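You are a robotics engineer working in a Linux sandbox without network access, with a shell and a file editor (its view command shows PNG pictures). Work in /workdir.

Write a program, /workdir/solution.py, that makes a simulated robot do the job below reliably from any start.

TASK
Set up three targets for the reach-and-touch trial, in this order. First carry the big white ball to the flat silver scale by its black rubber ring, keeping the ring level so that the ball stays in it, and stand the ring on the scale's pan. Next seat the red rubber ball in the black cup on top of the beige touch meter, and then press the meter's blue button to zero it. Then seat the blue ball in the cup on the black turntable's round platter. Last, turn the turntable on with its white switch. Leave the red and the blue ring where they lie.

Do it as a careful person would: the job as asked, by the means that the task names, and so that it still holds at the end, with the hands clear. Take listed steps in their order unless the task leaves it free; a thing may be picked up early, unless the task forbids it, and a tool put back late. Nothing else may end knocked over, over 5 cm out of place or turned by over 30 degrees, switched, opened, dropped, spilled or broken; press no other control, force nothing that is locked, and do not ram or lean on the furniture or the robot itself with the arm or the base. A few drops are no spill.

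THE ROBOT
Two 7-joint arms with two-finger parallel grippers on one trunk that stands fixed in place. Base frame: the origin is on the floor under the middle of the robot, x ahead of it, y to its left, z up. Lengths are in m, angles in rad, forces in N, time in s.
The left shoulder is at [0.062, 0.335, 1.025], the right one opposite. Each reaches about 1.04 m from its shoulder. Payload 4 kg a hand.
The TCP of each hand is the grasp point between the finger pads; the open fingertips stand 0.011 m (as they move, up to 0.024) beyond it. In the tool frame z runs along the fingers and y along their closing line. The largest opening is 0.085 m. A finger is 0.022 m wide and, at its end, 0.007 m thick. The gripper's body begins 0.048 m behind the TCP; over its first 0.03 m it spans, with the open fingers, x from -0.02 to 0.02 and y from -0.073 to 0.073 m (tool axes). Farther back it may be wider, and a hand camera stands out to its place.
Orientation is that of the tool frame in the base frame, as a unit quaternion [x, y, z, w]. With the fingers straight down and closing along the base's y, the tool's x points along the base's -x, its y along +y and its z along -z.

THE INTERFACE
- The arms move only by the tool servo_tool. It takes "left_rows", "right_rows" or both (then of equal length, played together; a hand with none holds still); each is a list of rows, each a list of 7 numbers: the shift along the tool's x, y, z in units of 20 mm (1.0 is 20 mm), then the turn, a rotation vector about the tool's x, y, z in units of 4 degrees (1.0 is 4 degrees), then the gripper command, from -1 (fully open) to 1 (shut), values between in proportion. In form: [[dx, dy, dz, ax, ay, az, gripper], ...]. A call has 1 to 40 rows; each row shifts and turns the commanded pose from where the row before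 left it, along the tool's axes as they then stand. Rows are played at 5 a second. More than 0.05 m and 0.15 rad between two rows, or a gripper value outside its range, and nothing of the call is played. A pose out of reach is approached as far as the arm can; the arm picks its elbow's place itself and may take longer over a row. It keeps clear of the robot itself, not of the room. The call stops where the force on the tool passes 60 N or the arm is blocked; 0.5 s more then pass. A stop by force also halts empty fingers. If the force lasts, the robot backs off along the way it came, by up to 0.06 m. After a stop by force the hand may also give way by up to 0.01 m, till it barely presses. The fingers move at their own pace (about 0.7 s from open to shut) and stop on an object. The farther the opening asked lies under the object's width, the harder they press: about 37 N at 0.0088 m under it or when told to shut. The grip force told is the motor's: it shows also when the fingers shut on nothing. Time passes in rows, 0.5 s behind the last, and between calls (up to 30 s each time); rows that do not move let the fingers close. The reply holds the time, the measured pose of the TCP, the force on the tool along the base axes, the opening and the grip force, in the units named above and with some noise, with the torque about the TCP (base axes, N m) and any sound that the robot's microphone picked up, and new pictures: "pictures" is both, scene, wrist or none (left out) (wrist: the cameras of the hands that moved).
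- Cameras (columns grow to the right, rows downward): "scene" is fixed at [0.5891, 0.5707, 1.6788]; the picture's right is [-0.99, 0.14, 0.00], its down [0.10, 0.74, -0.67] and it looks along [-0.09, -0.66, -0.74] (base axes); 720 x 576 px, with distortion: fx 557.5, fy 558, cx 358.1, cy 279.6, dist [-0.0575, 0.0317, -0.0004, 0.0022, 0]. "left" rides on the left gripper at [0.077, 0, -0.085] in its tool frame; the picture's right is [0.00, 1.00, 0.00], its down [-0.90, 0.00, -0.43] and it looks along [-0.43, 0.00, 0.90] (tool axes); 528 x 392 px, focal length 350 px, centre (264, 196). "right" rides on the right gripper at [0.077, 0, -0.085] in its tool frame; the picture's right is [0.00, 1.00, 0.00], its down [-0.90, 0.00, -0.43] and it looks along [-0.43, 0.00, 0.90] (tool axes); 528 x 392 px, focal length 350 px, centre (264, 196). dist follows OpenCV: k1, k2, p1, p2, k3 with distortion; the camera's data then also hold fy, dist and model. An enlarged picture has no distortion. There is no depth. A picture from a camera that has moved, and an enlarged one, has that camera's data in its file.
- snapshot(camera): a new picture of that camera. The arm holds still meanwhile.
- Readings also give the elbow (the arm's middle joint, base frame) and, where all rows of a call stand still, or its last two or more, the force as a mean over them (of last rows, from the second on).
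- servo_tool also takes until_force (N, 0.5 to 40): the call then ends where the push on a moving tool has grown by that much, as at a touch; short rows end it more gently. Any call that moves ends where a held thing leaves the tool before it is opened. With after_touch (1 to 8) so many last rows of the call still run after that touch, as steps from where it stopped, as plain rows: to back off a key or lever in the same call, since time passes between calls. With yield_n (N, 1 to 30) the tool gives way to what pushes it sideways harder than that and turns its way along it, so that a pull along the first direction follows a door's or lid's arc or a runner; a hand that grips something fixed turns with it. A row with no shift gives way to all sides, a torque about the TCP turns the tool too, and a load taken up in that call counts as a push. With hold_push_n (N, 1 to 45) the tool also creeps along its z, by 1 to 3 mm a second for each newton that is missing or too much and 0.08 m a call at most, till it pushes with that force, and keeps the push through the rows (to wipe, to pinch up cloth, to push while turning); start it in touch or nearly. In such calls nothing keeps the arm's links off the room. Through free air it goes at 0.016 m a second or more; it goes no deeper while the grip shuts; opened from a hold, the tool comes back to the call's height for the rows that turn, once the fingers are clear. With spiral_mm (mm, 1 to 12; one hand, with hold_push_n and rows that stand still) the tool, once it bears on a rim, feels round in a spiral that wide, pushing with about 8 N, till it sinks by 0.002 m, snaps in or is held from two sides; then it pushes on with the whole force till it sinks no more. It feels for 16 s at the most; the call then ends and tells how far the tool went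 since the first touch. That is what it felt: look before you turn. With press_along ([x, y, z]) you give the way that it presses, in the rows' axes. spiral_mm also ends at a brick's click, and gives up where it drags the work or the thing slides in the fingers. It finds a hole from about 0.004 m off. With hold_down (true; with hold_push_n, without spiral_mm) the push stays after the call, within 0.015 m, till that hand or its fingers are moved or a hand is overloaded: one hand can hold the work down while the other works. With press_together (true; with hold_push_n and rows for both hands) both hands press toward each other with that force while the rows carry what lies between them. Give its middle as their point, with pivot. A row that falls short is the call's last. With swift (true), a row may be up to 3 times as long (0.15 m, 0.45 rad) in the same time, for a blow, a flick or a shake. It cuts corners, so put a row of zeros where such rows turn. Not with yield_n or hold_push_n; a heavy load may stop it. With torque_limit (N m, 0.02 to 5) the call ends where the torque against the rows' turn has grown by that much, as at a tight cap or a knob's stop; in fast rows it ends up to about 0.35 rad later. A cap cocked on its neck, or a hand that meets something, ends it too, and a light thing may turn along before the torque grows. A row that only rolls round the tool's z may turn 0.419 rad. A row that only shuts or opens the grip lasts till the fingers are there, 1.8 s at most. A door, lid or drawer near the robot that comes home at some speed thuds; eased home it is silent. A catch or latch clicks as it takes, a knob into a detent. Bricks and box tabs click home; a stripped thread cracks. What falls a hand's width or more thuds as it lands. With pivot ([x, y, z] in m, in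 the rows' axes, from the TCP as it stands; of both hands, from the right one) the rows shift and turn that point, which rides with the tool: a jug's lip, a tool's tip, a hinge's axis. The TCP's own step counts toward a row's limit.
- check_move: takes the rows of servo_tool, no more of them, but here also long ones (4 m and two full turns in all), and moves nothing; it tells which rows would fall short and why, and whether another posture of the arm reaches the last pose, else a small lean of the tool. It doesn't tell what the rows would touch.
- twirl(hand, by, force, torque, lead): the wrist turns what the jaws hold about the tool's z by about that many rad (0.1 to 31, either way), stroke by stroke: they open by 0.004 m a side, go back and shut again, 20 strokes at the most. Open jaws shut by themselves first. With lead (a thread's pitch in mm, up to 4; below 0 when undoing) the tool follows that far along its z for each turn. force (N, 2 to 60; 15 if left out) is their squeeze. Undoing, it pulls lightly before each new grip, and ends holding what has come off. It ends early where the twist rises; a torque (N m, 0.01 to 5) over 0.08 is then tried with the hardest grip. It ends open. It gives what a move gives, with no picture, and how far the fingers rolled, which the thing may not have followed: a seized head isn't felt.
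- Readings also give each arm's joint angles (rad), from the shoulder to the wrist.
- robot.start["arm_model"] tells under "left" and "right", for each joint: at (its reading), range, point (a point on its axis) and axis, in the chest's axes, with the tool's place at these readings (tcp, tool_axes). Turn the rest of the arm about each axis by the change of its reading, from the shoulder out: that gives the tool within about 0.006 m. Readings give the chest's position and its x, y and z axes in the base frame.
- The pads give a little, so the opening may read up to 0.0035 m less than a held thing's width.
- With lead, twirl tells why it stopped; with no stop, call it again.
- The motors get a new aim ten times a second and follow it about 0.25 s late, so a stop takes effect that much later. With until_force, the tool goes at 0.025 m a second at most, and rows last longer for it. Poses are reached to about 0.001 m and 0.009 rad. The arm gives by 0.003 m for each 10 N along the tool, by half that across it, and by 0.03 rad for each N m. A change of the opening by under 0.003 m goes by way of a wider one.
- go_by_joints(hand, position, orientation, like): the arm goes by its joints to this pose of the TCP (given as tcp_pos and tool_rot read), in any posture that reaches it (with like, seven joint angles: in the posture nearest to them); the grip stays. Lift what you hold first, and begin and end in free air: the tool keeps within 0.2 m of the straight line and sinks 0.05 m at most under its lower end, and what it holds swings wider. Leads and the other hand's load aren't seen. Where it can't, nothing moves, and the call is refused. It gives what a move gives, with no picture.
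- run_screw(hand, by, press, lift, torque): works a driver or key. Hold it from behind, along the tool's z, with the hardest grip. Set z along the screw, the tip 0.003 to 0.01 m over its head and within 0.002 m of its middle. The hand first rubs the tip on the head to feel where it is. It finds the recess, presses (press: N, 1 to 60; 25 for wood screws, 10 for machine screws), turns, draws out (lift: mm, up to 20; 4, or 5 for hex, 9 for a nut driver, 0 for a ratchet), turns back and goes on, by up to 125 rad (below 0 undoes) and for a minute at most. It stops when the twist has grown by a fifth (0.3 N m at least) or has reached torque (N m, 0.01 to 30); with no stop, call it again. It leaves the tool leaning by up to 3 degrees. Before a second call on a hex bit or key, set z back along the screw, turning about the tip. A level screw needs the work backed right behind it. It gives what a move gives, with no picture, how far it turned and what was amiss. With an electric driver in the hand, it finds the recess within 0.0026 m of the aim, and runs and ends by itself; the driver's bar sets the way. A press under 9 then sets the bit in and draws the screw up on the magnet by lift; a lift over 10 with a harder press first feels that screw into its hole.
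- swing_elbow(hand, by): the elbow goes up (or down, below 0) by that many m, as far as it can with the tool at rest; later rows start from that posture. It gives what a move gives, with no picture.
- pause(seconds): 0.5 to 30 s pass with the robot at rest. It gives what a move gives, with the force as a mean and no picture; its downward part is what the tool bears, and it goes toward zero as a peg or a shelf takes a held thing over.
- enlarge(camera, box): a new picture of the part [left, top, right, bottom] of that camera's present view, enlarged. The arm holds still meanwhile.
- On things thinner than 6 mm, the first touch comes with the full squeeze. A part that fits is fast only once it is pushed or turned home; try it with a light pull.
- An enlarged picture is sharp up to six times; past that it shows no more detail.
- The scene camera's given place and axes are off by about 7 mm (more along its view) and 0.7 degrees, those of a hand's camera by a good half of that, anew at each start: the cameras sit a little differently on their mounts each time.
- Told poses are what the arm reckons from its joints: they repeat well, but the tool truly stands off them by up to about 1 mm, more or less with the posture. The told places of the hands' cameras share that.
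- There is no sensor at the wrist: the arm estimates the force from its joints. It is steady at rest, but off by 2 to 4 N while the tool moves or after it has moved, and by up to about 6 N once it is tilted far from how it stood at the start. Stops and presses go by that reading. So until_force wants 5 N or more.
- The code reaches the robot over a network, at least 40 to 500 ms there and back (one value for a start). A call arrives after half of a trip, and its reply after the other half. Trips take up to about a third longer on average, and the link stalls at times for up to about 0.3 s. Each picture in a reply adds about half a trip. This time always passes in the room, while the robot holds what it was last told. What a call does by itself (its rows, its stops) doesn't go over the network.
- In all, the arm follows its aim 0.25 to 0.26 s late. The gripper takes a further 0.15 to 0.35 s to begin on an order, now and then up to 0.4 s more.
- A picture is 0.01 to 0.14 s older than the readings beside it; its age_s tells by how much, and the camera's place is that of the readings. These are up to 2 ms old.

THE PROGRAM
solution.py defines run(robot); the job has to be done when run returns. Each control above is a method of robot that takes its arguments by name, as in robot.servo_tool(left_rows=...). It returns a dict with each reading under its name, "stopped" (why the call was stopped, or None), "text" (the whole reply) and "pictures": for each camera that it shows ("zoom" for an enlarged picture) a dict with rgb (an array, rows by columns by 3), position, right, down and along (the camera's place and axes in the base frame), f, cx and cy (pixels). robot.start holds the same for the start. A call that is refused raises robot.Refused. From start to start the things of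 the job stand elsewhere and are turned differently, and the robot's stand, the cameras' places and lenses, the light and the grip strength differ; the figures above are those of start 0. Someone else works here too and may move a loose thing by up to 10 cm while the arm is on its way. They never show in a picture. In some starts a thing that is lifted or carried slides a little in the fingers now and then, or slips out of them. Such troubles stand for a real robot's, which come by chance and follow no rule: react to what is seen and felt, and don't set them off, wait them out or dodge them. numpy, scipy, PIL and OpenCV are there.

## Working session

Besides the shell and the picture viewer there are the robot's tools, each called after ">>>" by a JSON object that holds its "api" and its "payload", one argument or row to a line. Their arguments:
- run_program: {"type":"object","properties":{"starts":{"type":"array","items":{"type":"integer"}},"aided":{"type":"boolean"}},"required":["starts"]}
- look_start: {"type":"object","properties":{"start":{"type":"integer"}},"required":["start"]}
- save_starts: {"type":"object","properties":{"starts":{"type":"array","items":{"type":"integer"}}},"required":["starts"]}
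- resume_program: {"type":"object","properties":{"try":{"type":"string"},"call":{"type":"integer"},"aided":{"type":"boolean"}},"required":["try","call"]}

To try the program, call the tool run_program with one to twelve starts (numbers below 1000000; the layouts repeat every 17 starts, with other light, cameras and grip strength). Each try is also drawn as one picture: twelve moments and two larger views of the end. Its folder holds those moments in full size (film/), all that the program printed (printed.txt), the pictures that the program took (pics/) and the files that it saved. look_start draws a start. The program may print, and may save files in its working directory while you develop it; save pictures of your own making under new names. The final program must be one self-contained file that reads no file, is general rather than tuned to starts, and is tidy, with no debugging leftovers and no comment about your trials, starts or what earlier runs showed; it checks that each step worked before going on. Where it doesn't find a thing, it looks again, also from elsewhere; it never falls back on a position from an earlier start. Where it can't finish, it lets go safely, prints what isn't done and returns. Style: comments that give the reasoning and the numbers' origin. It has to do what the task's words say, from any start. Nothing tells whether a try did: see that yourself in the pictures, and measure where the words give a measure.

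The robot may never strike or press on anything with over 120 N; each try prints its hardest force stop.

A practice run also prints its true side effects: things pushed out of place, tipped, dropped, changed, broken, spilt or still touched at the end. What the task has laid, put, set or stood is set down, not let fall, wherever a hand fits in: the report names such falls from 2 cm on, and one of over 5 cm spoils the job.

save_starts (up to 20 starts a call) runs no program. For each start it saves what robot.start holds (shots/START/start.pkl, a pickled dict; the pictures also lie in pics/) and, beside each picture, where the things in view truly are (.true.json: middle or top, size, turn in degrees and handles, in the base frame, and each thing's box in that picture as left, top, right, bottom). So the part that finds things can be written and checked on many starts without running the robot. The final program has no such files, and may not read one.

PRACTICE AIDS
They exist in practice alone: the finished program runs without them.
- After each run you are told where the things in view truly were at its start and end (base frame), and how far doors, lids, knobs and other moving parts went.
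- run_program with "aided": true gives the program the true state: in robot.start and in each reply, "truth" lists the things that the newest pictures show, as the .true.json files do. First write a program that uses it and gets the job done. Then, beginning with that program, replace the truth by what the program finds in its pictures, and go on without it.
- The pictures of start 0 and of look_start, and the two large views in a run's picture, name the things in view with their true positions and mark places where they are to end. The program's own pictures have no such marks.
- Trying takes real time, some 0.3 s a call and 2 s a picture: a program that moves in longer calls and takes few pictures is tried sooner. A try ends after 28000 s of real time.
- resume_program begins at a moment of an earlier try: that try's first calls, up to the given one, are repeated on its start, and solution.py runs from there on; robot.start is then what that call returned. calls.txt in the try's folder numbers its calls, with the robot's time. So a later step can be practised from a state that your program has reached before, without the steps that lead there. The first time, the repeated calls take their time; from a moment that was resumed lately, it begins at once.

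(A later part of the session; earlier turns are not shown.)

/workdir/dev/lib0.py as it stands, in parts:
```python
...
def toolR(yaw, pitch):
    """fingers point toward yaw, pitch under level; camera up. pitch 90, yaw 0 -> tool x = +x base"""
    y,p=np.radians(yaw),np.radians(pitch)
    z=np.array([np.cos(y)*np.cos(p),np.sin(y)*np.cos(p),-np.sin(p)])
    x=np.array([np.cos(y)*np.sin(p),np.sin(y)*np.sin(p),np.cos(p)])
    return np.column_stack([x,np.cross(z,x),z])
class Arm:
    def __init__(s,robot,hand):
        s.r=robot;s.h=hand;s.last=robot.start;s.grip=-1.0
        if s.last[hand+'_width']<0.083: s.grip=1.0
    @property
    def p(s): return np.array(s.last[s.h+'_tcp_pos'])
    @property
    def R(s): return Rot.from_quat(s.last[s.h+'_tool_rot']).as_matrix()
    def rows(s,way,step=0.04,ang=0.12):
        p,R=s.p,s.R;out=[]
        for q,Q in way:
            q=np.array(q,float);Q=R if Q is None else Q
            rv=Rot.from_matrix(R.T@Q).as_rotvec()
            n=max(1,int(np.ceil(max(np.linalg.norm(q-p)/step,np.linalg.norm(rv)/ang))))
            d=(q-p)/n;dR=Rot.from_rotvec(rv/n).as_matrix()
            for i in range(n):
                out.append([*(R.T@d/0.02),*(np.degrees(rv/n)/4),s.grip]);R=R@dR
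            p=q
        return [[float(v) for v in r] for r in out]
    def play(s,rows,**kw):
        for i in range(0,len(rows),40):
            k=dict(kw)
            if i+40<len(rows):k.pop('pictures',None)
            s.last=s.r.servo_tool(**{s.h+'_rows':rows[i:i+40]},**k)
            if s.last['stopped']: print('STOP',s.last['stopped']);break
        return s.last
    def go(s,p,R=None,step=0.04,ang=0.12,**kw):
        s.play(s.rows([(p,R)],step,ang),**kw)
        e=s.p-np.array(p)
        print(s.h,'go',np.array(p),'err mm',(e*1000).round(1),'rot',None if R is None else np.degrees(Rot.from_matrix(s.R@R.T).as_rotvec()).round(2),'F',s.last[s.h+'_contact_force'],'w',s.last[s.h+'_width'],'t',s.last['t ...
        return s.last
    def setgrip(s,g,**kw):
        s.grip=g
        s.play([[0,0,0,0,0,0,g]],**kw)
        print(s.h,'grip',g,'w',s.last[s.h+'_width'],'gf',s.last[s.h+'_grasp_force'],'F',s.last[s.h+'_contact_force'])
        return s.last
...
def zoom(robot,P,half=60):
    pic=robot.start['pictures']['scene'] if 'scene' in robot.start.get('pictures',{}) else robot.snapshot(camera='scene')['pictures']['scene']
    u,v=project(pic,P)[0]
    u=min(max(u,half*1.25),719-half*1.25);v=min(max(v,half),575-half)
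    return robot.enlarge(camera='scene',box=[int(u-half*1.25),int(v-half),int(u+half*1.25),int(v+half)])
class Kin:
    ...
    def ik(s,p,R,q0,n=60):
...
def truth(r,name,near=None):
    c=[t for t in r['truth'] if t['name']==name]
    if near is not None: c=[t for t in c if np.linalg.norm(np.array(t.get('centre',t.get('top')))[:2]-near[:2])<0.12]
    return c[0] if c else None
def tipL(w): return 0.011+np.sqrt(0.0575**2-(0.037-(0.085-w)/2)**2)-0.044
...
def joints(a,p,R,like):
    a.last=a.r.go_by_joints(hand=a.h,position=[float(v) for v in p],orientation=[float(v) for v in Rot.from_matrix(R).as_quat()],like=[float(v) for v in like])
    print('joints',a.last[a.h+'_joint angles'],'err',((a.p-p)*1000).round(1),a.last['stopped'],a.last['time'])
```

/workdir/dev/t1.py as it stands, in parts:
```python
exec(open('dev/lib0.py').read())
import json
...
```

View /workdir/dev/v.png

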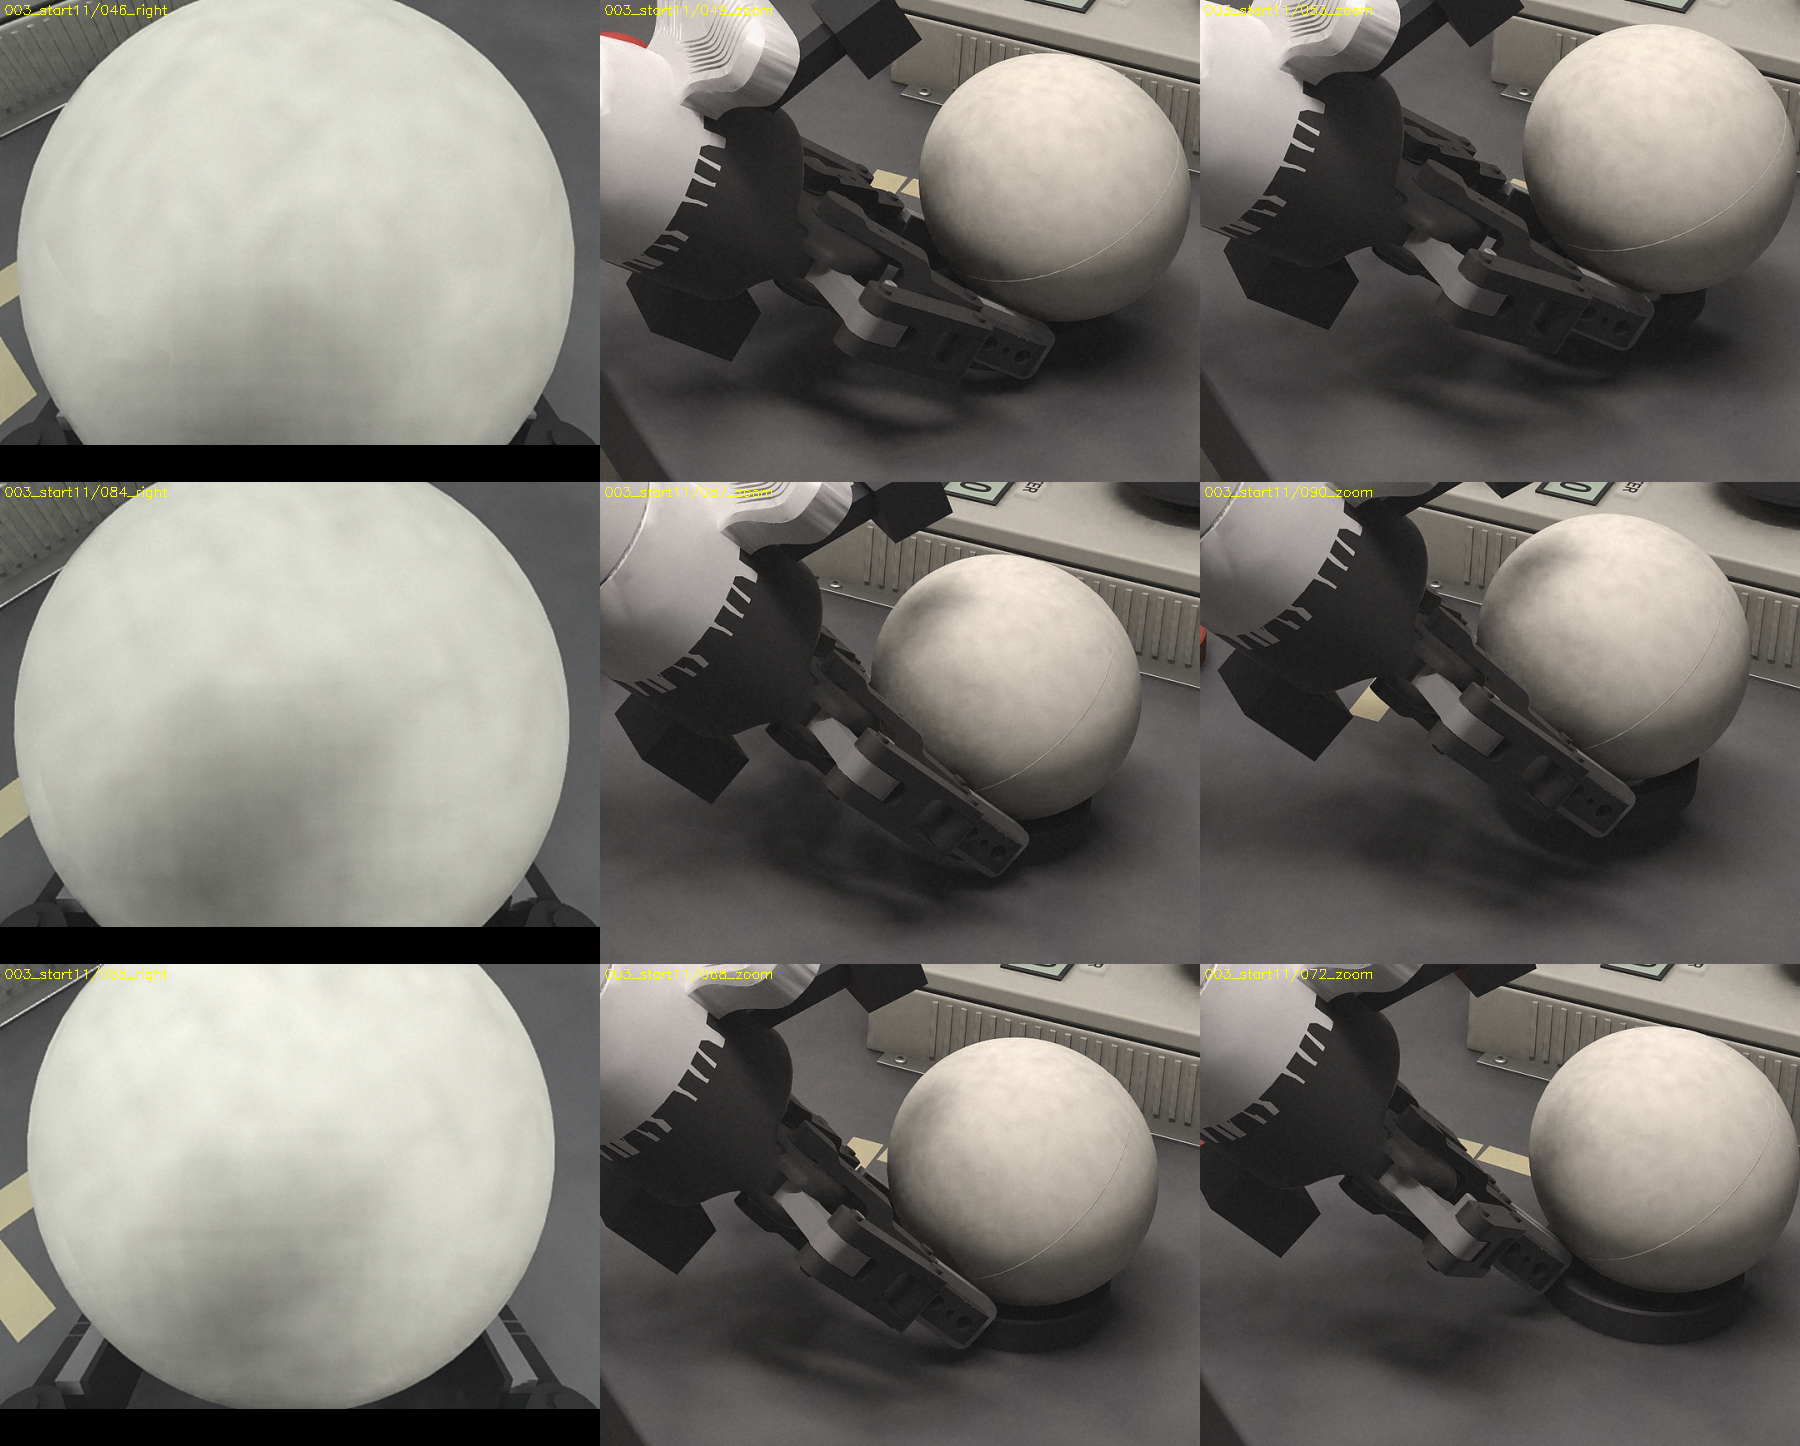

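```bash
cd /workdir; grep -o "'rubber ball ring'[^}]*" runs/003_start11/printed.txt | cut -c1-120 | sed -n 5,12p; python3 - <<'E'
import cv2,numpy as np
P='runs/003_start11/pics/'
o=[]
for f,(x,y) in (('049',(330,250)),('053',(330,220)),('087',(300,260)),('090',(300,240))):
    im=cv2.imread(P+f+'_zoom.png')[y:y+260,x:x+340].astype(float)
    im=np.clip((im/110)**0.9*255,0,255).astype(np.uint8)
    o.append(cv2.resize(im,None,fx=2,fy=2,interpolation=cv2.INTER_CUBIC))
cv2.imwrite('dev/v.png',np.vstack([np.hstack(o[:2]),np.hstack(o[2:])]))
E
```

```text
'rubber ball ring', 'centre': [0.713, -0.267, 0.857], 'size': [0.079, 0.079, 0.014], 'yaw': -90.0, 'tilt': 0, 'foot_top_
'rubber ball ring', 'centre': [0.716, -0.262, 0.857], 'size': [0.079, 0.079, 0.014], 'yaw': -90.0, 'tilt': 0, 'foot_top_
'rubber ball ring', 'centre': [0.716, -0.264, 0.87], 'size': [0.079, 0.079, 0.014], 'yaw': -90.0, 'tilt': 1, 'foot_top_z
'rubber ball ring', 'centre': [0.716, -0.263, 0.857], 'size': [0.079, 0.079, 0.014], 'yaw': -91.0, 'tilt': 0, 'foot_top_
'rubber ball ring', 'centre': [0.717, -0.261, 0.857], 'size': [0.079, 0.079, 0.014], 'yaw': -90.0, 'tilt': 0, 'foot_top_
'rubber ball ring', 'centre': [0.723, -0.257, 0.857], 'size': [0.079, 0.079, 0.014], 'yaw': -91.0, 'tilt': 0, 'foot_top_
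'rubber ball ring', 'centre': [0.733, -0.244, 0.857], 'size': [0.079, 0.079, 0.014], 'yaw': -100.0, 'tilt': 0, 'foot_top
'rubber ball ring', 'centre': [0.735, -0.244, 0.857], 'size': [0.079, 0.079, 0.014], 'yaw': -97.0, 'tilt': 0, 'foot_top_
```

View /workdir/dev/v.png

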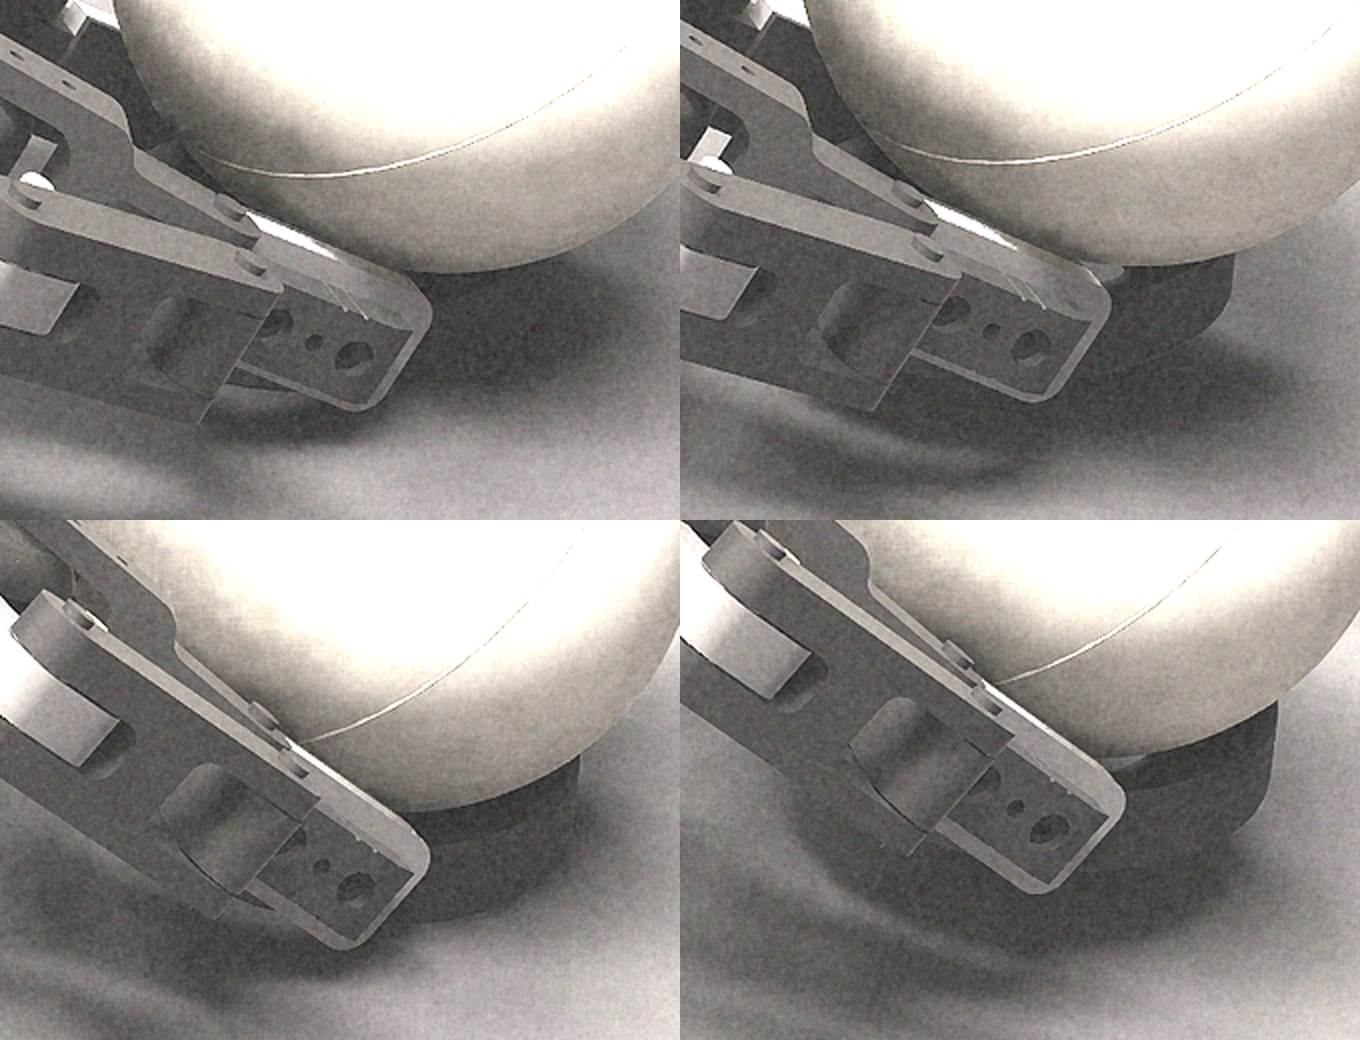

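```bash
cd /workdir; python3 - <<'E'
s=open('dev/lib0.py').read()
s=s.replace("""        if s.last[hand+'_width']<0.083: s.grip=1.0
""","""        if s.last[hand+'_width']<0.083: s.grip=1.0
        s.sync()
    def sync(s): s.cp,s.cR=s.p,s.R
""")
s=s.replace("        p,R=s.p,s.R;out=[]","        p,R=s.cp,s.cR;out=[]")
s=s.replace("""            if s.last['stopped']: print('STOP',s.last['stopped']);break
""","""            if s.last['stopped']:
                print('STOP',s.last['stopped'][:80]);s.sync();break
            for r in rows[i:i+40]:
                s.cp=s.cp+s.cR@np.array(r[:3])*0.02;s.cR=s.cR@Rot.from_rotvec(np.radians(np.array(r[3:6])*4)).as_matrix()
""")
s=s.replace("    print('joints',","    a.sync()\n    print('joints',")
s=s.replace("        print(s.h,'go'","        if s.verbose: print(s.h,'go'").replace("class Arm:\n","class Arm:\n    verbose=True\n")
open('dev/lib0.py','w').write(s)
E
cat > dev/e3.py <<'E'
def run(robot):
    a=Arm(robot,'right');K=Kin(robot.start,'right')
    ring=np.array([0.71,-0.27,0.85]); yaw=45
    def tcp(th,xe,zc,w,ring):
        t=np.radians(th);u=np.array([np.cos(np.radians(yaw)),np.sin(np.radians(yaw)),0]);R=toolR(yaw,th)
        xc=xe-(0.014-zc)*np.tan(t)
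        return np.r_[ring[:2],0.85]+u*xc+[0,0,zc]+0.011*R[:,0]-tipL(w)*R[:,2],R,u
    p,R,u=tcp(30,-0.06,0.22,0.085,ring)
    joints(a,p,R,K.ik(p,R,[-0.8,1.2,-1,1.6,0,0.2,1.3]))
    for i in range(2):
        a.play([[0]*6+[-1]]);print(a.p-p)
    for i in range(3):
        a.play([[0,0.015,0,0,0,0,-1]]);print(a.p-a.cp)
    for g in (-0.9,-0.8,-0.7,-0.6,-0.5,-0.3,0,0.5,1,-0.7,-0.8,-0.9,-0.95,-1): a.setgrip(g)
    a.verbose=False
    def show(tag,r):
        b=truth(r,'white ball');t=truth(r,'rubber ball ring',ring)
        if not b or not t: print(tag,b,t);return None
        B=np.array(b['centre']);T=np.array(t['centre']);v=np.cross([0,0,1],u)
        print('  ',tag,'ring fwd,side,up',(np.array([u,v,[0,0,1]])@(T-ring-[0,0,.007])*1000).round(1),'tilt',t['tilt'],'ball rel',(np.array([u,v,[0,0,1]])@(B-T-[0,0,.045])*1000).round(1),'w',r['right_width'],'gf',r['right_grasp_force'],'F',r['right_contact_force'],'err',((a.p-a.cp)*1000).round(1))
        return T
    for th,xe,g in ((25,0.0,-0.75),(25,-0.006,-0.7),(30,-0.004,-0.7),(30,-0.010,-0.7),(36,-0.012,-0.65),(36,-0.006,-0.7),(25,0.006,-0.7)):
        print('=====',th,xe,g)
        p,R,u=tcp(th,-0.05,0.03,0.085,ring);a.go(p,R)
        p,R,u=tcp(th,-0.05,0.0012,0.078,ring);a.go(p,R,step=0.01)
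        p,R,u=tcp(th,xe,0.0012,0.078,ring);r=a.go(p,R,step=0.006,pictures='wrist')
        show('in',r)
        a.grip=g;r=a.play([[0]*6+[g]],pictures='wrist');show('shut',r)
        a.go(p+[0,0,0.02],R,step=0.004)
        robot.pause(seconds=5)
        zoom(robot,ring+[-.02,-.02,.045],50)
        r=a.play([[0]*6+[g]]*2,pictures='wrist');show('up',r)
        a.go(p,R,step=0.004)
        a.grip=-1;a.play([[0]*6+[-1]])
        a.go(p-u*0.05+[0,0,0.001],R,step=0.01)
        r=a.go(p-u*0.07+[0,0,0.04],R,step=0.02,pictures='wrist')
        T=show('end',r)
        ring=np.r_[T[:2],0.85]
E
cat dev/lib0.py dev/e3.py > solution.py
```

```text
(no output)
```

>>> {"api": "run_program", "payload": {
  "starts": [11],
  "aided": true
}}

```text
start 11: the program ran to its end; ended at 215 s after 104 calls; force stops 0; side effects: none; picture: runs/004_start11/film.png
truly, at the start (base frame, m): rubber ball ring middle [0.71, -0.27, 0.857], turned -90.0 degrees; bench scale pan top [0.488, 0.065, 0.868], turned -90.0 degrees; red ball middle [0.52, -0.23, 0.88], turned -90.0 degrees; touch meter seat top [0.76, -0.02, 0.917], turned -90.0 degrees; zero button middle [0.629, -0.065, 0.909], slid to -0.0 (shut 0.0, open 0.004); blue ball middle [0.48, 0.23, 0.878], turned -90.0 degrees; turntable cup top [0.775, 0.195, 0.914], turned -90.0 degrees; turntable switch middle [0.622, 0.32, 0.905], turned to -25.0 degrees (shut -25.0, open 25.0); rubber ball ring middle [0.48, 0.23, 0.857], turned -90.0 degrees; speed dial middle [0.628, 0.17, 0.91], turned to -50.0 degrees (shut -50.0, open 50.0); bench scale middle [0.47, 0.065, 0.859], turned -90.0 degrees; bench scale tare button middle [0.384, 0.01, 0.869], slid to -0.0 (shut 0.0, open 0.002); touch meter switch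 middle [0.633, 0.028, 0.91], turned to 25.0 degrees (shut -25.0, open 25.0); turntable platter middle [0.775, 0.232, 0.906], turned to 0.0 degrees (shut 0.0, open 360.0)
truly, at the end (base frame, m): rubber ball ring middle [0.715, -0.258, 0.857], turned -90.0 degrees; bench scale pan top [0.488, 0.065, 0.868], turned -90.0 degrees; red ball middle [0.52, -0.23, 0.88], turned -90.0 degrees; touch meter seat top [0.76, -0.02, 0.917], turned -90.0 degrees; zero button middle [0.629, -0.065, 0.909], slid to -0.0 (shut 0.0, open 0.004); blue ball middle [0.48, 0.23, 0.878], turned -90.0 degrees; turntable cup top [0.775, 0.195, 0.914], turned -90.0 degrees; turntable switch middle [0.622, 0.32, 0.905], turned to -25.0 degrees (shut -25.0, open 25.0); white ball middle [0.715, -0.258, 0.902], turned -85.0 degrees; rubber ball ring middle [0.48, 0.23, 0.857], turned -90.0 degrees; touch meter cup middle [0.76, -0.02, 0.92], slid to 0.0 (shut -0.001, open 0.006); speed dial middle [0.628, 0.17, 0.91], turned to -50.0 degrees (shut -50.0, open 50.0); bench scale middle [0.47, 0.065, 0.859], turned -90.0 degrees; bench scale tare button middle [0.384, 0.01, 0.869], slid to -0.0 (shut 0.0, open 0.002); touch meter switch middle [0.633, 0.028, 0.91], turned to 25.0 degrees (shut -25.0, open 25.0); touch meter cord middle [0.945, -0.025, 0.859]
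truly, parts that move: zero button slides from 0 (shut) to 4 (open) mm: -0 at the start, -0 to -0 on the way, -0 at the end; turntable switch turns from -25 (shut) to 25 (open) degrees: -25 at the start, -25 to -25 on the way, -25 at the end; speed dial turns from -50 (shut) to 50 (open) degrees: -50 at the start, -50 to -50 on the way, -50 at the end; bench scale tare button slides from 0 (shut) to 2 (open) mm: -0 at the start, -0 to -0 on the way, -0 at the end; touch meter switch turns from -25 (shut) to 25 (open) degrees: 25 at the start, 25 to 25 on the way, 25 at the end; turntable platter turns from 0 (shut) to 360 (open) degrees: 0 at the start, 0 to 0 on the way, 0 at the end; touch meter cup slides from -1 (shut) to 6 (open) mm: 0 at the start, 0 to 0 on the way, 0 at the end
-0.2 -0.9]
   shut ring fwd,side,up [0.7 0.7 0. ] tilt 0 ball rel [ 2.1 -0.7  3. ] w 0.0759 gf 13.7 F [0.6, 0.0, 2.3] err [-0.3 -0.3 -0.1]
   up ring fwd,side,up [ 1.4  0.  20. ] tilt 0 ball rel [2.8 0.  3. ] w 0.0759 gf 13.3 F [1.2, 0.9, 0.9] err [ 0.4 -0.1 -0.1]
   end ring fwd,side,up [0.7 0.7 0. ] tilt 0 ball rel [0. 0. 0.] w 0.0851 gf 0.1 F [1.7, 0.3, 1.2] err [-0.2 -0.2 -0.4]
===== 30 -0.01 -0.7
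   in ring fwd,side,up [0. 0. 0.] tilt 0 ball rel [0. 0. 0.] w 0.0851 gf 0.1 F [1.1, 0.5, 1.1] err [-0.1 -0.7 -0.1]
   shut ring fwd,side,up [0. 0. 0.] tilt 0 ball rel [1.4 0.  2. ] w 0.0749 gf 7.2 F [0.8, 0.4, 0.9] err [ 0.5 -0.5  0.2]
   up ring fwd,side,up [ 0.7  0.7 20. ] tilt 0 ball rel [1.4 0.  2. ] w 0.0749 gf 7.4 F [0.9, -0.5, 1.5] err [0.2 0.2 0.6]
   end ring fwd,side,up [0.7 0.7 0. ] tilt 0 ball rel [0. 0. 0.] w 0.0851 gf 0.1 F [1.5, 0.1, 2.2] err [-0.4 -0.2  0.5]
===== 36 -0.012 -0.65
   in ring fwd,side,up [0. 0. 0.] tilt 0 ball rel [0. 0. 0.] w 0.0851 gf 0.0 F [0.4, 0.7, 0.6] err [-0.2  0.1  0. ]
   shut ring fwd,side,up [0.7 0.7 0. ] tilt 0 ball rel [1.4 0.  2. ] w 0.0721 gf 4.2 F [0.5, 1.0, 2.9] err [-0.2  0.2  0.9]
STOP stopped in row 4 (right hand): the held thing left the tool; the commanded pose 
   up ring fwd,side,up [2.1 0.7 0. ] tilt 0 ball rel [5.7 0.  4. ] w 0.0703 gf 0.3 F [0.0, 0.6, 1.4] err [ 0.  -0.2  0.1]
   end ring fwd,side,up [2.1 0.7 0. ] tilt 0 ball rel [0. 0. 0.] w 0.0851 gf 0.1 F [0.6, 1.3, 1.7] err [-0.4 -0.3 -0.4]
===== 36 -0.006 -0.7
   in ring fwd,side,up [0. 0. 0.] tilt 0 ball rel [0. 0. 0.] w 0.0851 gf 0.1 F [1.2, -0.6, 2.0] err [-0.3  0.2 -0.9]
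   shut ring fwd,side,up [0.7 0.7 0. ] tilt 0 ball rel [1.4 0.  2. ] w 0.0759 gf 10.7 F [0.9, 0.1, 1.7] err [-0.5 -0.2 -0.1]
   up ring fwd,side,up [ 0.7  0.7 20. ] tilt 0 ball rel [1.4 0.  2. ] w 0.0759 gf 11.0 F [1.0, -0.3, 0.9] err [-0.9 -0.4 -0.7]
   end ring fwd,side,up [0.7 0.7 0. ] tilt 0 ball rel [0. 0. 0.] w 0.0851 gf 0.0 F [0.9, -0.5, 0.5] err [-0.8 -0.2 -0.7]
===== 25 0.006 -0.7
   in ring fwd,side,up [2.8 0.  0. ] tilt 0 ball rel [0. 0. 0.] w 0.0851 gf 0.1 F [-1.3, -0.3, 2.4] err [ 0.1 -0.1 -0.6]
   shut ring fwd,side,up [4.2 0.  0. ] tilt 0 ball rel [6.4 0.7 5. ] w 0.0735 gf 3.0 F [-0.9, -0.3, 3.5] err [-0.2 -0.6  0.2]
   up ring fwd,side,up [ 4.9  0.7 19. ] tilt 0 ball rel [6.4 0.7 5. ] w 0.0728 gf 1.0 F [0.8, -0.4, -0.3] err [-0.6  0.5 -0.5]
   end ring fwd,side,up [4.9 0.7 0. ] tilt 0 ball rel [0. 0. 0.] w 0.0847 gf 0.0 F [0.4, 0.1, 2.7] err [-0.3  0.2 -0.9]
```

```bash
cd /workdir; head -38 runs/004_start11/printed.txt | cut -c1-150; P=runs/004_start11/pics; python3 - <<'E'
import cv2,numpy as np,glob
o=[]
for f in sorted(glob.glob('runs/004_start11/pics/*zoom.png')):
    im=cv2.imread(f)[230:560,200:640].astype(float)
    o.append(np.clip((im/130)**0.9*255,0,255).astype(np.uint8))
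o.append(o[0]*0)
cv2.imwrite('dev/v.png',np.vstack([np.hstack(o[:4]),np.hstack(o[4:8])]))
E
```

```text
joints [-0.74, 0.822, -1.082, 1.443, -0.131, 0.447, 1.018] err [ 0.1  0.4 -0. ] None 10.8
[0.0001 0.0002 0.0001]
[0.0001 0.0002 0.0001]
[-0.0002  0.      0.0001]
[-0.0004  0.0002  0.0001]
[-0.     -0.0006  0.0001]
right grip -0.9 w 0.0812 gf 0.0 F [1.1, -0.1, 1.2]
right grip -0.8 w 0.0773 gf 0.0 F [1.7, 0.3, 1.2]
right grip -0.7 w 0.0724 gf 0.1 F [0.5, 0.4, 1.6]
right grip -0.6 w 0.0683 gf 0.0 F [0.5, 1.3, 0.9]
right grip -0.5 w 0.064 gf 0.0 F [-0.2, 1.7, 1.3]
right grip -0.3 w 0.056 gf 0.0 F [-0.1, 1.1, 1.5]
right grip 0 w 0.0427 gf 0.0 F [0.5, 1.3, 0.9]
right grip 0.5 w 0.0206 gf 0.1 F [-0.4, 0.8, 0.7]
right grip 1 w 0.0 gf 22.6 F [0.1, 1.1, 1.0]
right grip -0.7 w 0.0728 gf 0.0 F [1.1, 0.4, 0.4]
right grip -0.8 w 0.0766 gf 0.1 F [1.0, 0.0, 1.5]
right grip -0.9 w 0.0808 gf 0.2 F [1.4, -0.3, 1.9]
right grip -0.95 w 0.0808 gf 0.0 F [1.1, -0.7, 1.4]
right grip -1 w 0.0847 gf 0.0 F [0.6, -0.4, 1.9]
===== 25 0.0 -0.75
   in ring fwd,side,up [0. 0. 0.] tilt 0 ball rel [0. 0. 0.] w 0.0847 gf 0.0 F [1.3, -0.2, 2.4] err [-0.2 -0.9 -0.1]
   shut ring fwd,side,up [0.7 0.7 0. ] tilt 0 ball rel [4.2 0.  3. ] w 0.0759 gf 6.0 F [1.2, -0.3, 0.9] err [-0.4 -0.8 -0.1]
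   up ring fwd,side,up [ 0.  0. 20.] tilt 0 ball rel [4.2 0.  3. ] w 0.0759 gf 5.7 F [1.2, 0.5, 1.1] err [-0.2 -1.2 -0.5]
   end ring fwd,side,up [0.7 0.7 0. ] tilt 0 ball rel [0. 0. 0.] w 0.0851 gf 0.1 F [1.3, -0.2, 1.7] err [-0.3 -0.9 -0.5]
===== 25 -0.006 -0.7
   in ring fwd,side,up [0. 0. 0.] tilt 0 ball rel [0. 0. 0.] w 0.0851 gf 0.2 F [1.3, 0.9, 1.8] err [-0.3 -0.5 -0.7]
   shut ring fwd,side,up [1.4 0.  0. ] tilt 0 ball rel [1.4 0.  1. ] w 0.0759 gf 10.9 F [0.0, -0.4, 2.2] err [ 0.1 -0.4 -0.2]
   up ring fwd,side,up [ 1.4  0.  20. ] tilt 0 ball rel [1.4 0.  1. ] w 0.0759 gf 11.3 F [2.0, -0.9, 1.6] err [ 0.1 -0.8 -0.4]
   end ring fwd,side,up [2.1 0.7 0. ] tilt 0 ball rel [0. 0. 0.] w 0.0851 gf 0.0 F [1.4, 1.4, 2.1] err [ 0.1 -0.6 -0.6]
===== 30 -0.004 -0.7
   in ring fwd,side,up [0. 0. 0.] tilt 0 ball rel [0. 0. 0.] w 0.0851 gf 0.0 F [0.6, 0.6, 2.0] err [ 0.3 -0.2 -0.9]
   shut ring fwd,side,up [0.7 0.7 0. ] tilt 0 ball rel [ 2.1 -0.7  3. ] w 0.0759 gf 13.7 F [0.6, 0.0, 2.3] err [-0.3 -0.3 -0.1]
   up ring fwd,side,up [ 1.4  0.  20. ] tilt 0 ball rel [2.8 0.  3. ] w 0.0759 gf 13.3 F [1.2, 0.9, 0.9] err [ 0.4 -0.1 -0.1]
   end ring fwd,side,up [0.7 0.7 0. ] tilt 0 ball rel [0. 0. 0.] w 0.0851 gf 0.1 F [1.7, 0.3, 1.2] err [-0.2 -0.2 -0.4]
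===== 30 -0.01 -0.7
   in ring fwd,side,up [0. 0. 0.] tilt 0 ball rel [0. 0. 0.] w 0.0851 gf 0.1 F [1.1, 0.5, 1.1] err [-0.1 -0.7 -0.1]
   shut ring fwd,side,up [0. 0. 0.] tilt 0 ball rel [1.4 0.  2. ] w 0.0749 gf 7.2 F [0.8, 0.4, 0.9] err [ 0.5 -0.5  0.2]
```

View /workdir/dev/v.png

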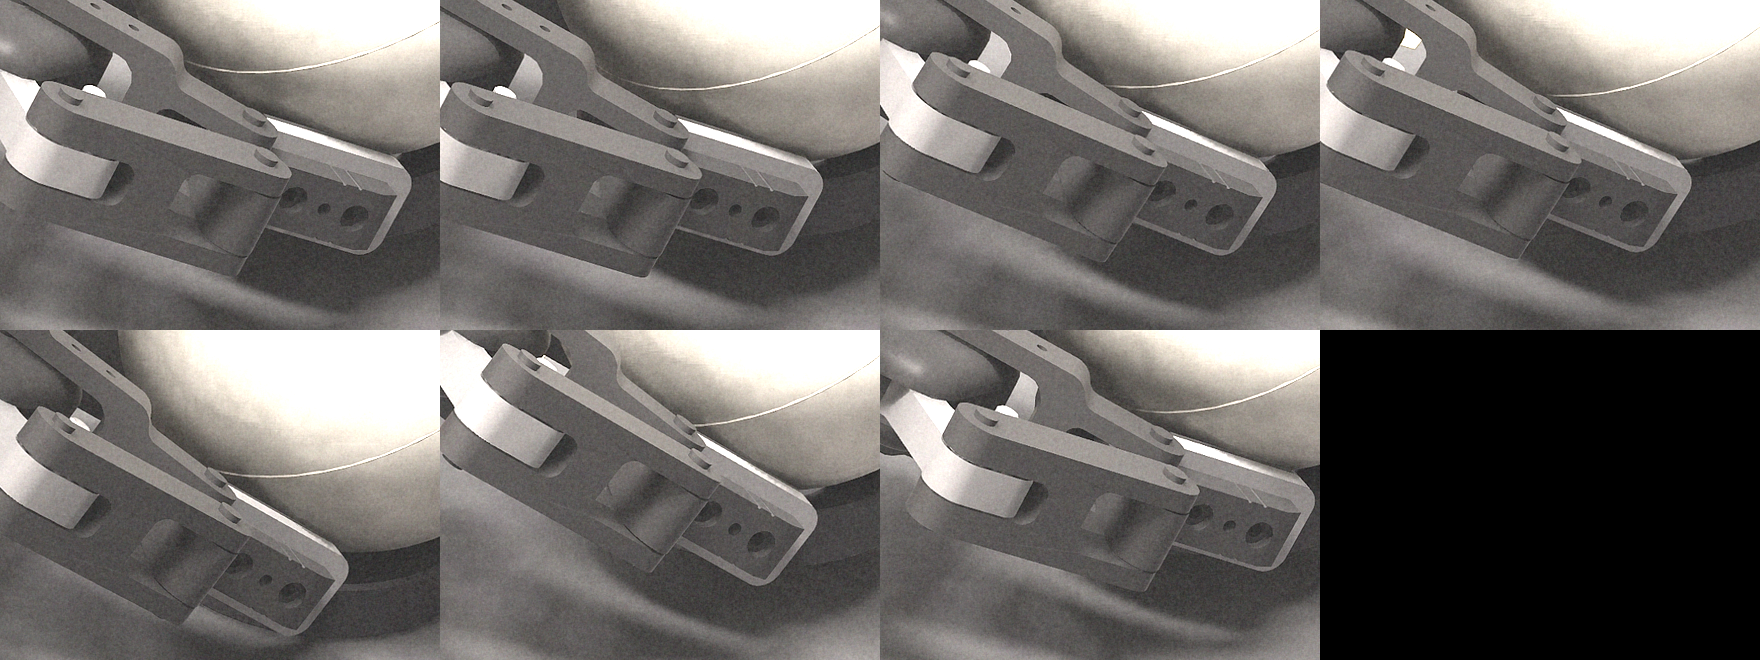

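```bash
cd /workdir; cat > dev/e4.py <<'E'
def run(robot):
    a=Arm(robot,'right');K=Kin(robot.start,'right');a.verbose=False
    ring=np.array([0.71,-0.27,0.85]); yaw=45
    def tcp(th,xe,zc,w,ring):
        t=np.radians(th);u=np.array([np.cos(np.radians(yaw)),np.sin(np.radians(yaw)),0]);R=toolR(yaw,th)
        xc=xe-(0.014-zc)*np.tan(t)
        return np.r_[ring[:2],0.85]+u*xc+[0,0,zc]+0.011*R[:,0]-tipL(w)*R[:,2],R,u
    p,R,u=tcp(30,-0.06,0.22,0.085,ring)
    joints(a,p,R,K.ik(p,R,[-0.8,1.2,-1,1.6,0,0.2,1.3]))
    th=27
    for yaw in (35,42.5,50,57.5,65):
        p,R,u=tcp(th,-0.05,0.03,0.085,ring);a.go(p,R)
        p,R,u=tcp(th,-0.03,0.0012,0.078,ring);a.go(p,R,step=0.01)
        for xe in (-0.011,-0.008,-0.005,-0.002,0.001,0.004):
            p,R,u=tcp(th,xe,0.0012,0.078,ring);r=a.go(p,R,step=0.006)
            o=[]
            for g in (-0.72,-0.6):
                a.grip=g;r=a.play([[0]*6+[g]],pictures='wrist' if g==-0.6 else 'none');o.append((r['right_width'],r['right_grasp_force']))
            b=truth(r,'white ball');t=truth(r,'rubber ball ring',ring)
            B=np.array(b['centre']);T=np.array(t['centre']);M=np.array([u,np.cross([0,0,1],u),[0,0,1]])
            print(yaw,t['yaw'],xe*1000,o,'ring',(M@(T-ring-[0,0,.007])*1000).round(0),'ball',(M@(B-T-[0,0,.045])*1000).round(0))
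            ring=np.r_[T[:2],0.85]
            a.grip=-1;a.play([[0]*6+[-1]])
        a.go(p-u*0.05+[0,0,0.001],R,step=0.01)
E
cat dev/lib0.py dev/e4.py > solution.py
```

```text
(no output)
```

>>> {"api": "run_program", "payload": {
  "starts": [11],
  "aided": true
}}

```text
start 11: the program ran to its end; ended at 218 s after 136 calls; force stops 0; side effects: none; picture: runs/005_start11/film.png
truly, at the start (base frame, m): rubber ball ring middle [0.71, -0.27, 0.857], turned -90.0 degrees; bench scale pan top [0.488, 0.065, 0.868], turned -90.0 degrees; red ball middle [0.52, -0.23, 0.88], turned -90.0 degrees; touch meter seat top [0.76, -0.02, 0.917], turned -90.0 degrees; zero button middle [0.629, -0.065, 0.909], slid to -0.0 (shut 0.0, open 0.004); blue ball middle [0.48, 0.23, 0.878], turned -90.0 degrees; turntable cup top [0.775, 0.195, 0.914], turned -90.0 degrees; turntable switch middle [0.622, 0.32, 0.905], turned to -25.0 degrees (shut -25.0, open 25.0); rubber ball ring middle [0.48, 0.23, 0.857], turned -90.0 degrees; speed dial middle [0.628, 0.17, 0.91], turned to -50.0 degrees (shut -50.0, open 50.0); bench scale middle [0.47, 0.065, 0.859], turned -90.0 degrees; bench scale tare button middle [0.384, 0.01, 0.869], slid to -0.0 (shut 0.0, open 0.002); touch meter switch middle [0.633, 0.028, 0.91], turned to 25.0 degrees (shut -25.0, open 25.0); turntable platter middle [0.775, 0.232, 0.906], turned to 0.0 degrees (shut 0.0, open 360.0)
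truly, at the end (base frame, m): rubber ball ring middle [0.732, -0.235, 0.857], turned -91.0 degrees; bench scale pan top [0.488, 0.065, 0.868], turned -90.0 degrees; red ball middle [0.52, -0.23, 0.88], turned -90.0 degrees; touch meter seat top [0.76, -0.02, 0.917], turned -90.0 degrees; zero button middle [0.629, -0.065, 0.909], slid to -0.0 (shut 0.0, open 0.004); blue ball middle [0.48, 0.23, 0.878], turned -90.0 degrees; turntable cup top [0.775, 0.195, 0.914], turned -90.0 degrees; turntable switch middle [0.622, 0.32, 0.905], turned to -25.0 degrees (shut -25.0, open 25.0); white ball middle [0.732, -0.235, 0.902], turned 20.0 degrees; rubber ball ring middle [0.52, -0.23, 0.857], turned -90.0 degrees; touch meter cup middle [0.76, -0.02, 0.92], slid to 0.0 (shut -0.001, open 0.006); rubber ball ring middle [0.48, 0.23, 0.857], turned -90.0 degrees; speed dial middle [0.628, 0.17, 0.91], turned to -50.0 degrees (shut -50.0, open 50.0); bench scale middle [0.47, 0.065, 0.859], turned -90.0 degrees; touch meter switch middle [0.633, 0.028, 0.91], turned to 25.0 degrees (shut -25.0, open 25.0); bench scale tare button middle [0.384, 0.01, 0.869], slid to -0.0 (shut 0.0, open 0.002)
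truly, parts that move: zero button slides from 0 (shut) to 4 (open) mm: -0 at the start, -0 to -0 on the way, -0 at the end; turntable switch turns from -25 (shut) to 25 (open) degrees: -25 at the start, -25 to -25 on the way, -25 at the end; speed dial turns from -50 (shut) to 50 (open) degrees: -50 at the start, -50 to -50 on the way, -50 at the end; bench scale tare button slides from 0 (shut) to 2 (open) mm: -0 at the start, -0 to -0 on the way, -0 at the end; touch meter switch turns from -25 (shut) to 25 (open) degrees: 25 at the start, 25 to 25 on the way, 25 at the end; turntable platter turns from 0 (shut) to 360 (open) degrees: 0 at the start, 0 to 0 on the way, 0 at the end; touch meter cup slides from -1 (shut) to 6 (open) mm: 0 at the start, 0 to 0 on the way, 0 at the end
0.733, 0.813, -1.066, 1.442, -0.157, 0.45, 1.033] err [0.2 0.3 0.1] None 10.8
35 -90.0 -11.0 [(0.0731, 0.1), (0.0728, 14.0)] ring [0. 0. 0.] ball [3. 0. 2.]
35 -90.0 -8.0 [(0.0735, 0.2), (0.0735, 15.7)] ring [1. 0. 0.] ball [ 2. -0.  2.]
35 -90.0 -5.0 [(0.0752, 4.5), (0.0752, 25.7)] ring [1. 1. 0.] ball [ 4. -1.  3.]
35 -90.0 -2.0 [(0.0763, 8.0), (0.0763, 26.7)] ring [1. 0. 0.] ball [ 4. -1.  4.]
35 -90.0 1.0 [(0.0833, 23.3), (0.0833, 22.8)] ring [0. 0. 0.] ball [0. 0. 1.]
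35 -90.0 4.0 [(0.0843, 26.9), (0.0843, 27.4)] ring [ 2. -0.  0.] ball [0. 0. 0.]
42.5 -91.0 -11.0 [(0.0735, 0.3), (0.0711, 13.3)] ring [3. 0. 0.] ball [3. 0. 3.]
42.5 -91.0 -8.0 [(0.0756, 8.1), (0.0756, 26.1)] ring [0. 0. 0.] ball [3. 0. 3.]
42.5 -91.0 -5.0 [(0.0759, 7.6), (0.0759, 26.3)] ring [1. 0. 0.] ball [3. 0. 3.]
42.5 -91.0 -2.0 [(0.0759, 8.2), (0.0759, 26.5)] ring [1. 1. 0.] ball [ 5. -0.  4.]
42.5 -90.0 1.0 [(0.0759, 8.3), (0.0759, 26.6)] ring [2. 1. 1.] ball [ 5. -0.  4.]
42.5 -90.0 4.0 [(0.0851, 27.6), (0.0851, 27.9)] ring [1. 0. 0.] ball [ 1. -1.  1.]
50 -90.0 -11.0 [(0.0731, 0.2), (0.0728, 15.3)] ring [1. 1. 0.] ball [ 3. -0.  3.]
50 -90.0 -8.0 [(0.0738, 1.3), (0.0738, 16.3)] ring [ 1. -0.  0.] ball [4. 0. 3.]
50 -90.0 -5.0 [(0.0756, 5.0), (0.0756, 25.2)] ring [ 1. -0.  0.] ball [4. 0. 4.]
50 -90.0 -2.0 [(0.084, 26.3), (0.084, 26.0)] ring [0. 0. 0.] ball [0. 0. 0.]
50 -90.0 1.0 [(0.0843, 26.3), (0.0843, 27.0)] ring [ 1. -0.  0.] ball [0. 0. 0.]
50 -90.0 4.0 [(0.0851, 27.0), (0.0851, 26.9)] ring [4. 0. 0.] ball [0. 0. 1.]
57.5 -90.0 -11.0 [(0.0731, 0.3), (0.0724, 11.7)] ring [0. 0. 0.] ball [4. 0. 4.]
57.5 -90.0 -8.0 [(0.0731, 0.2), (0.0728, 14.0)] ring [2. 0. 0.] ball [ 5. -0.  4.]
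57.5 -90.0 -5.0 [(0.0749, 2.7), (0.0749, 25.2)] ring [ 1. -0.  0.] ball [4. 0. 4.]
57.5 -90.0 -2.0 [(0.0843, 27.3), (0.0843, 27.0)] ring [1. 1. 0.] ball [0. 0. 0.]
57.5 -90.0 1.0 [(0.0851, 23.5), (0.0851, 24.0)] ring [0. 0. 0.] ball [1. 1. 1.]
57.5 -90.0 4.0 [(0.0851, 23.8), (0.0851, 24.3)] ring [3. 1. 0.] ball [ 1. -1.  1.]
65 -90.0 -11.0 [(0.0731, 0.1), (0.0724, 13.8)] ring [ 0. -1.  0.] ball [4. 1. 4.]
65 -90.0 -8.0 [(0.0735, 0.2), (0.0735, 16.5)] ring [0. 0. 0.] ball [5. 0. 4.]
65 -91.0 -5.0 [(0.0735, 1.1), (0.0823, 1.1)] ring [3. 0. 0.] ball [-4.  1.  3.]
65 -92.0 -2.0 [(0.0843, 27.9), (0.0843, 27.8)] ring [2. 1. 0.] ball [0. 0. 0.]
65 -91.0 1.0 [(0.0851, 23.3), (0.0851, 24.0)] ring [ 2. -0.  0.] ball [1. 0. 1.]
65 -91.0 4.0 [(0.0851, 23.5), (0.0851, 23.8)] ring [ 4. -1.  0.] ball [1. 0. 1.]
```

```bash
cd /workdir; cat runs/005_start11/printed.txt
```

```text
joints [-0.733, 0.813, -1.066, 1.442, -0.157, 0.45, 1.033] err [0.2 0.3 0.1] None 10.8
35 -90.0 -11.0 [(0.0731, 0.1), (0.0728, 14.0)] ring [0. 0. 0.] ball [3. 0. 2.]
35 -90.0 -8.0 [(0.0735, 0.2), (0.0735, 15.7)] ring [1. 0. 0.] ball [ 2. -0.  2.]
35 -90.0 -5.0 [(0.0752, 4.5), (0.0752, 25.7)] ring [1. 1. 0.] ball [ 4. -1.  3.]
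35 -90.0 -2.0 [(0.0763, 8.0), (0.0763, 26.7)] ring [1. 0. 0.] ball [ 4. -1.  4.]
35 -90.0 1.0 [(0.0833, 23.3), (0.0833, 22.8)] ring [0. 0. 0.] ball [0. 0. 1.]
35 -90.0 4.0 [(0.0843, 26.9), (0.0843, 27.4)] ring [ 2. -0.  0.] ball [0. 0. 0.]
42.5 -91.0 -11.0 [(0.0735, 0.3), (0.0711, 13.3)] ring [3. 0. 0.] ball [3. 0. 3.]
42.5 -91.0 -8.0 [(0.0756, 8.1), (0.0756, 26.1)] ring [0. 0. 0.] ball [3. 0. 3.]
42.5 -91.0 -5.0 [(0.0759, 7.6), (0.0759, 26.3)] ring [1. 0. 0.] ball [3. 0. 3.]
42.5 -91.0 -2.0 [(0.0759, 8.2), (0.0759, 26.5)] ring [1. 1. 0.] ball [ 5. -0.  4.]
42.5 -90.0 1.0 [(0.0759, 8.3), (0.0759, 26.6)] ring [2. 1. 1.] ball [ 5. -0.  4.]
42.5 -90.0 4.0 [(0.0851, 27.6), (0.0851, 27.9)] ring [1. 0. 0.] ball [ 1. -1.  1.]
50 -90.0 -11.0 [(0.0731, 0.2), (0.0728, 15.3)] ring [1. 1. 0.] ball [ 3. -0.  3.]
50 -90.0 -8.0 [(0.0738, 1.3), (0.0738, 16.3)] ring [ 1. -0.  0.] ball [4. 0. 3.]
50 -90.0 -5.0 [(0.0756, 5.0), (0.0756, 25.2)] ring [ 1. -0.  0.] ball [4. 0. 4.]
50 -90.0 -2.0 [(0.084, 26.3), (0.084, 26.0)] ring [0. 0. 0.] ball [0. 0. 0.]
50 -90.0 1.0 [(0.0843, 26.3), (0.0843, 27.0)] ring [ 1. -0.  0.] ball [0. 0. 0.]
50 -90.0 4.0 [(0.0851, 27.0), (0.0851, 26.9)] ring [4. 0. 0.] ball [0. 0. 1.]
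57.5 -90.0 -11.0 [(0.0731, 0.3), (0.0724, 11.7)] ring [0. 0. 0.] ball [4. 0. 4.]
57.5 -90.0 -8.0 [(0.0731, 0.2), (0.0728, 14.0)] ring [2. 0. 0.] ball [ 5. -0.  4.]
57.5 -90.0 -5.0 [(0.0749, 2.7), (0.0749, 25.2)] ring [ 1. -0.  0.] ball [4. 0. 4.]
57.5 -90.0 -2.0 [(0.0843, 27.3), (0.0843, 27.0)] ring [1. 1. 0.] ball [0. 0. 0.]
57.5 -90.0 1.0 [(0.0851, 23.5), (0.0851, 24.0)] ring [0. 0. 0.] ball [1. 1. 1.]
57.5 -90.0 4.0 [(0.0851, 23.8), (0.0851, 24.3)] ring [3. 1. 0.] ball [ 1. -1.  1.]
65 -90.0 -11.0 [(0.0731, 0.1), (0.0724, 13.8)] ring [ 0. -1.  0.] ball [4. 1. 4.]
65 -90.0 -8.0 [(0.0735, 0.2), (0.0735, 16.5)] ring [0. 0. 0.] ball [5. 0. 4.]
65 -91.0 -5.0 [(0.0735, 1.1), (0.0823, 1.1)] ring [3. 0. 0.] ball [-4.  1.  3.]
65 -92.0 -2.0 [(0.0843, 27.9), (0.0843, 27.8)] ring [2. 1. 0.] ball [0. 0. 0.]
65 -91.0 1.0 [(0.0851, 23.3), (0.0851, 24.0)] ring [ 2. -0.  0.] ball [1. 0. 1.]
65 -91.0 4.0 [(0.0851, 23.5), (0.0851, 23.8)] ring [ 4. -1.  0.] ball [1. 0. 1.]
```

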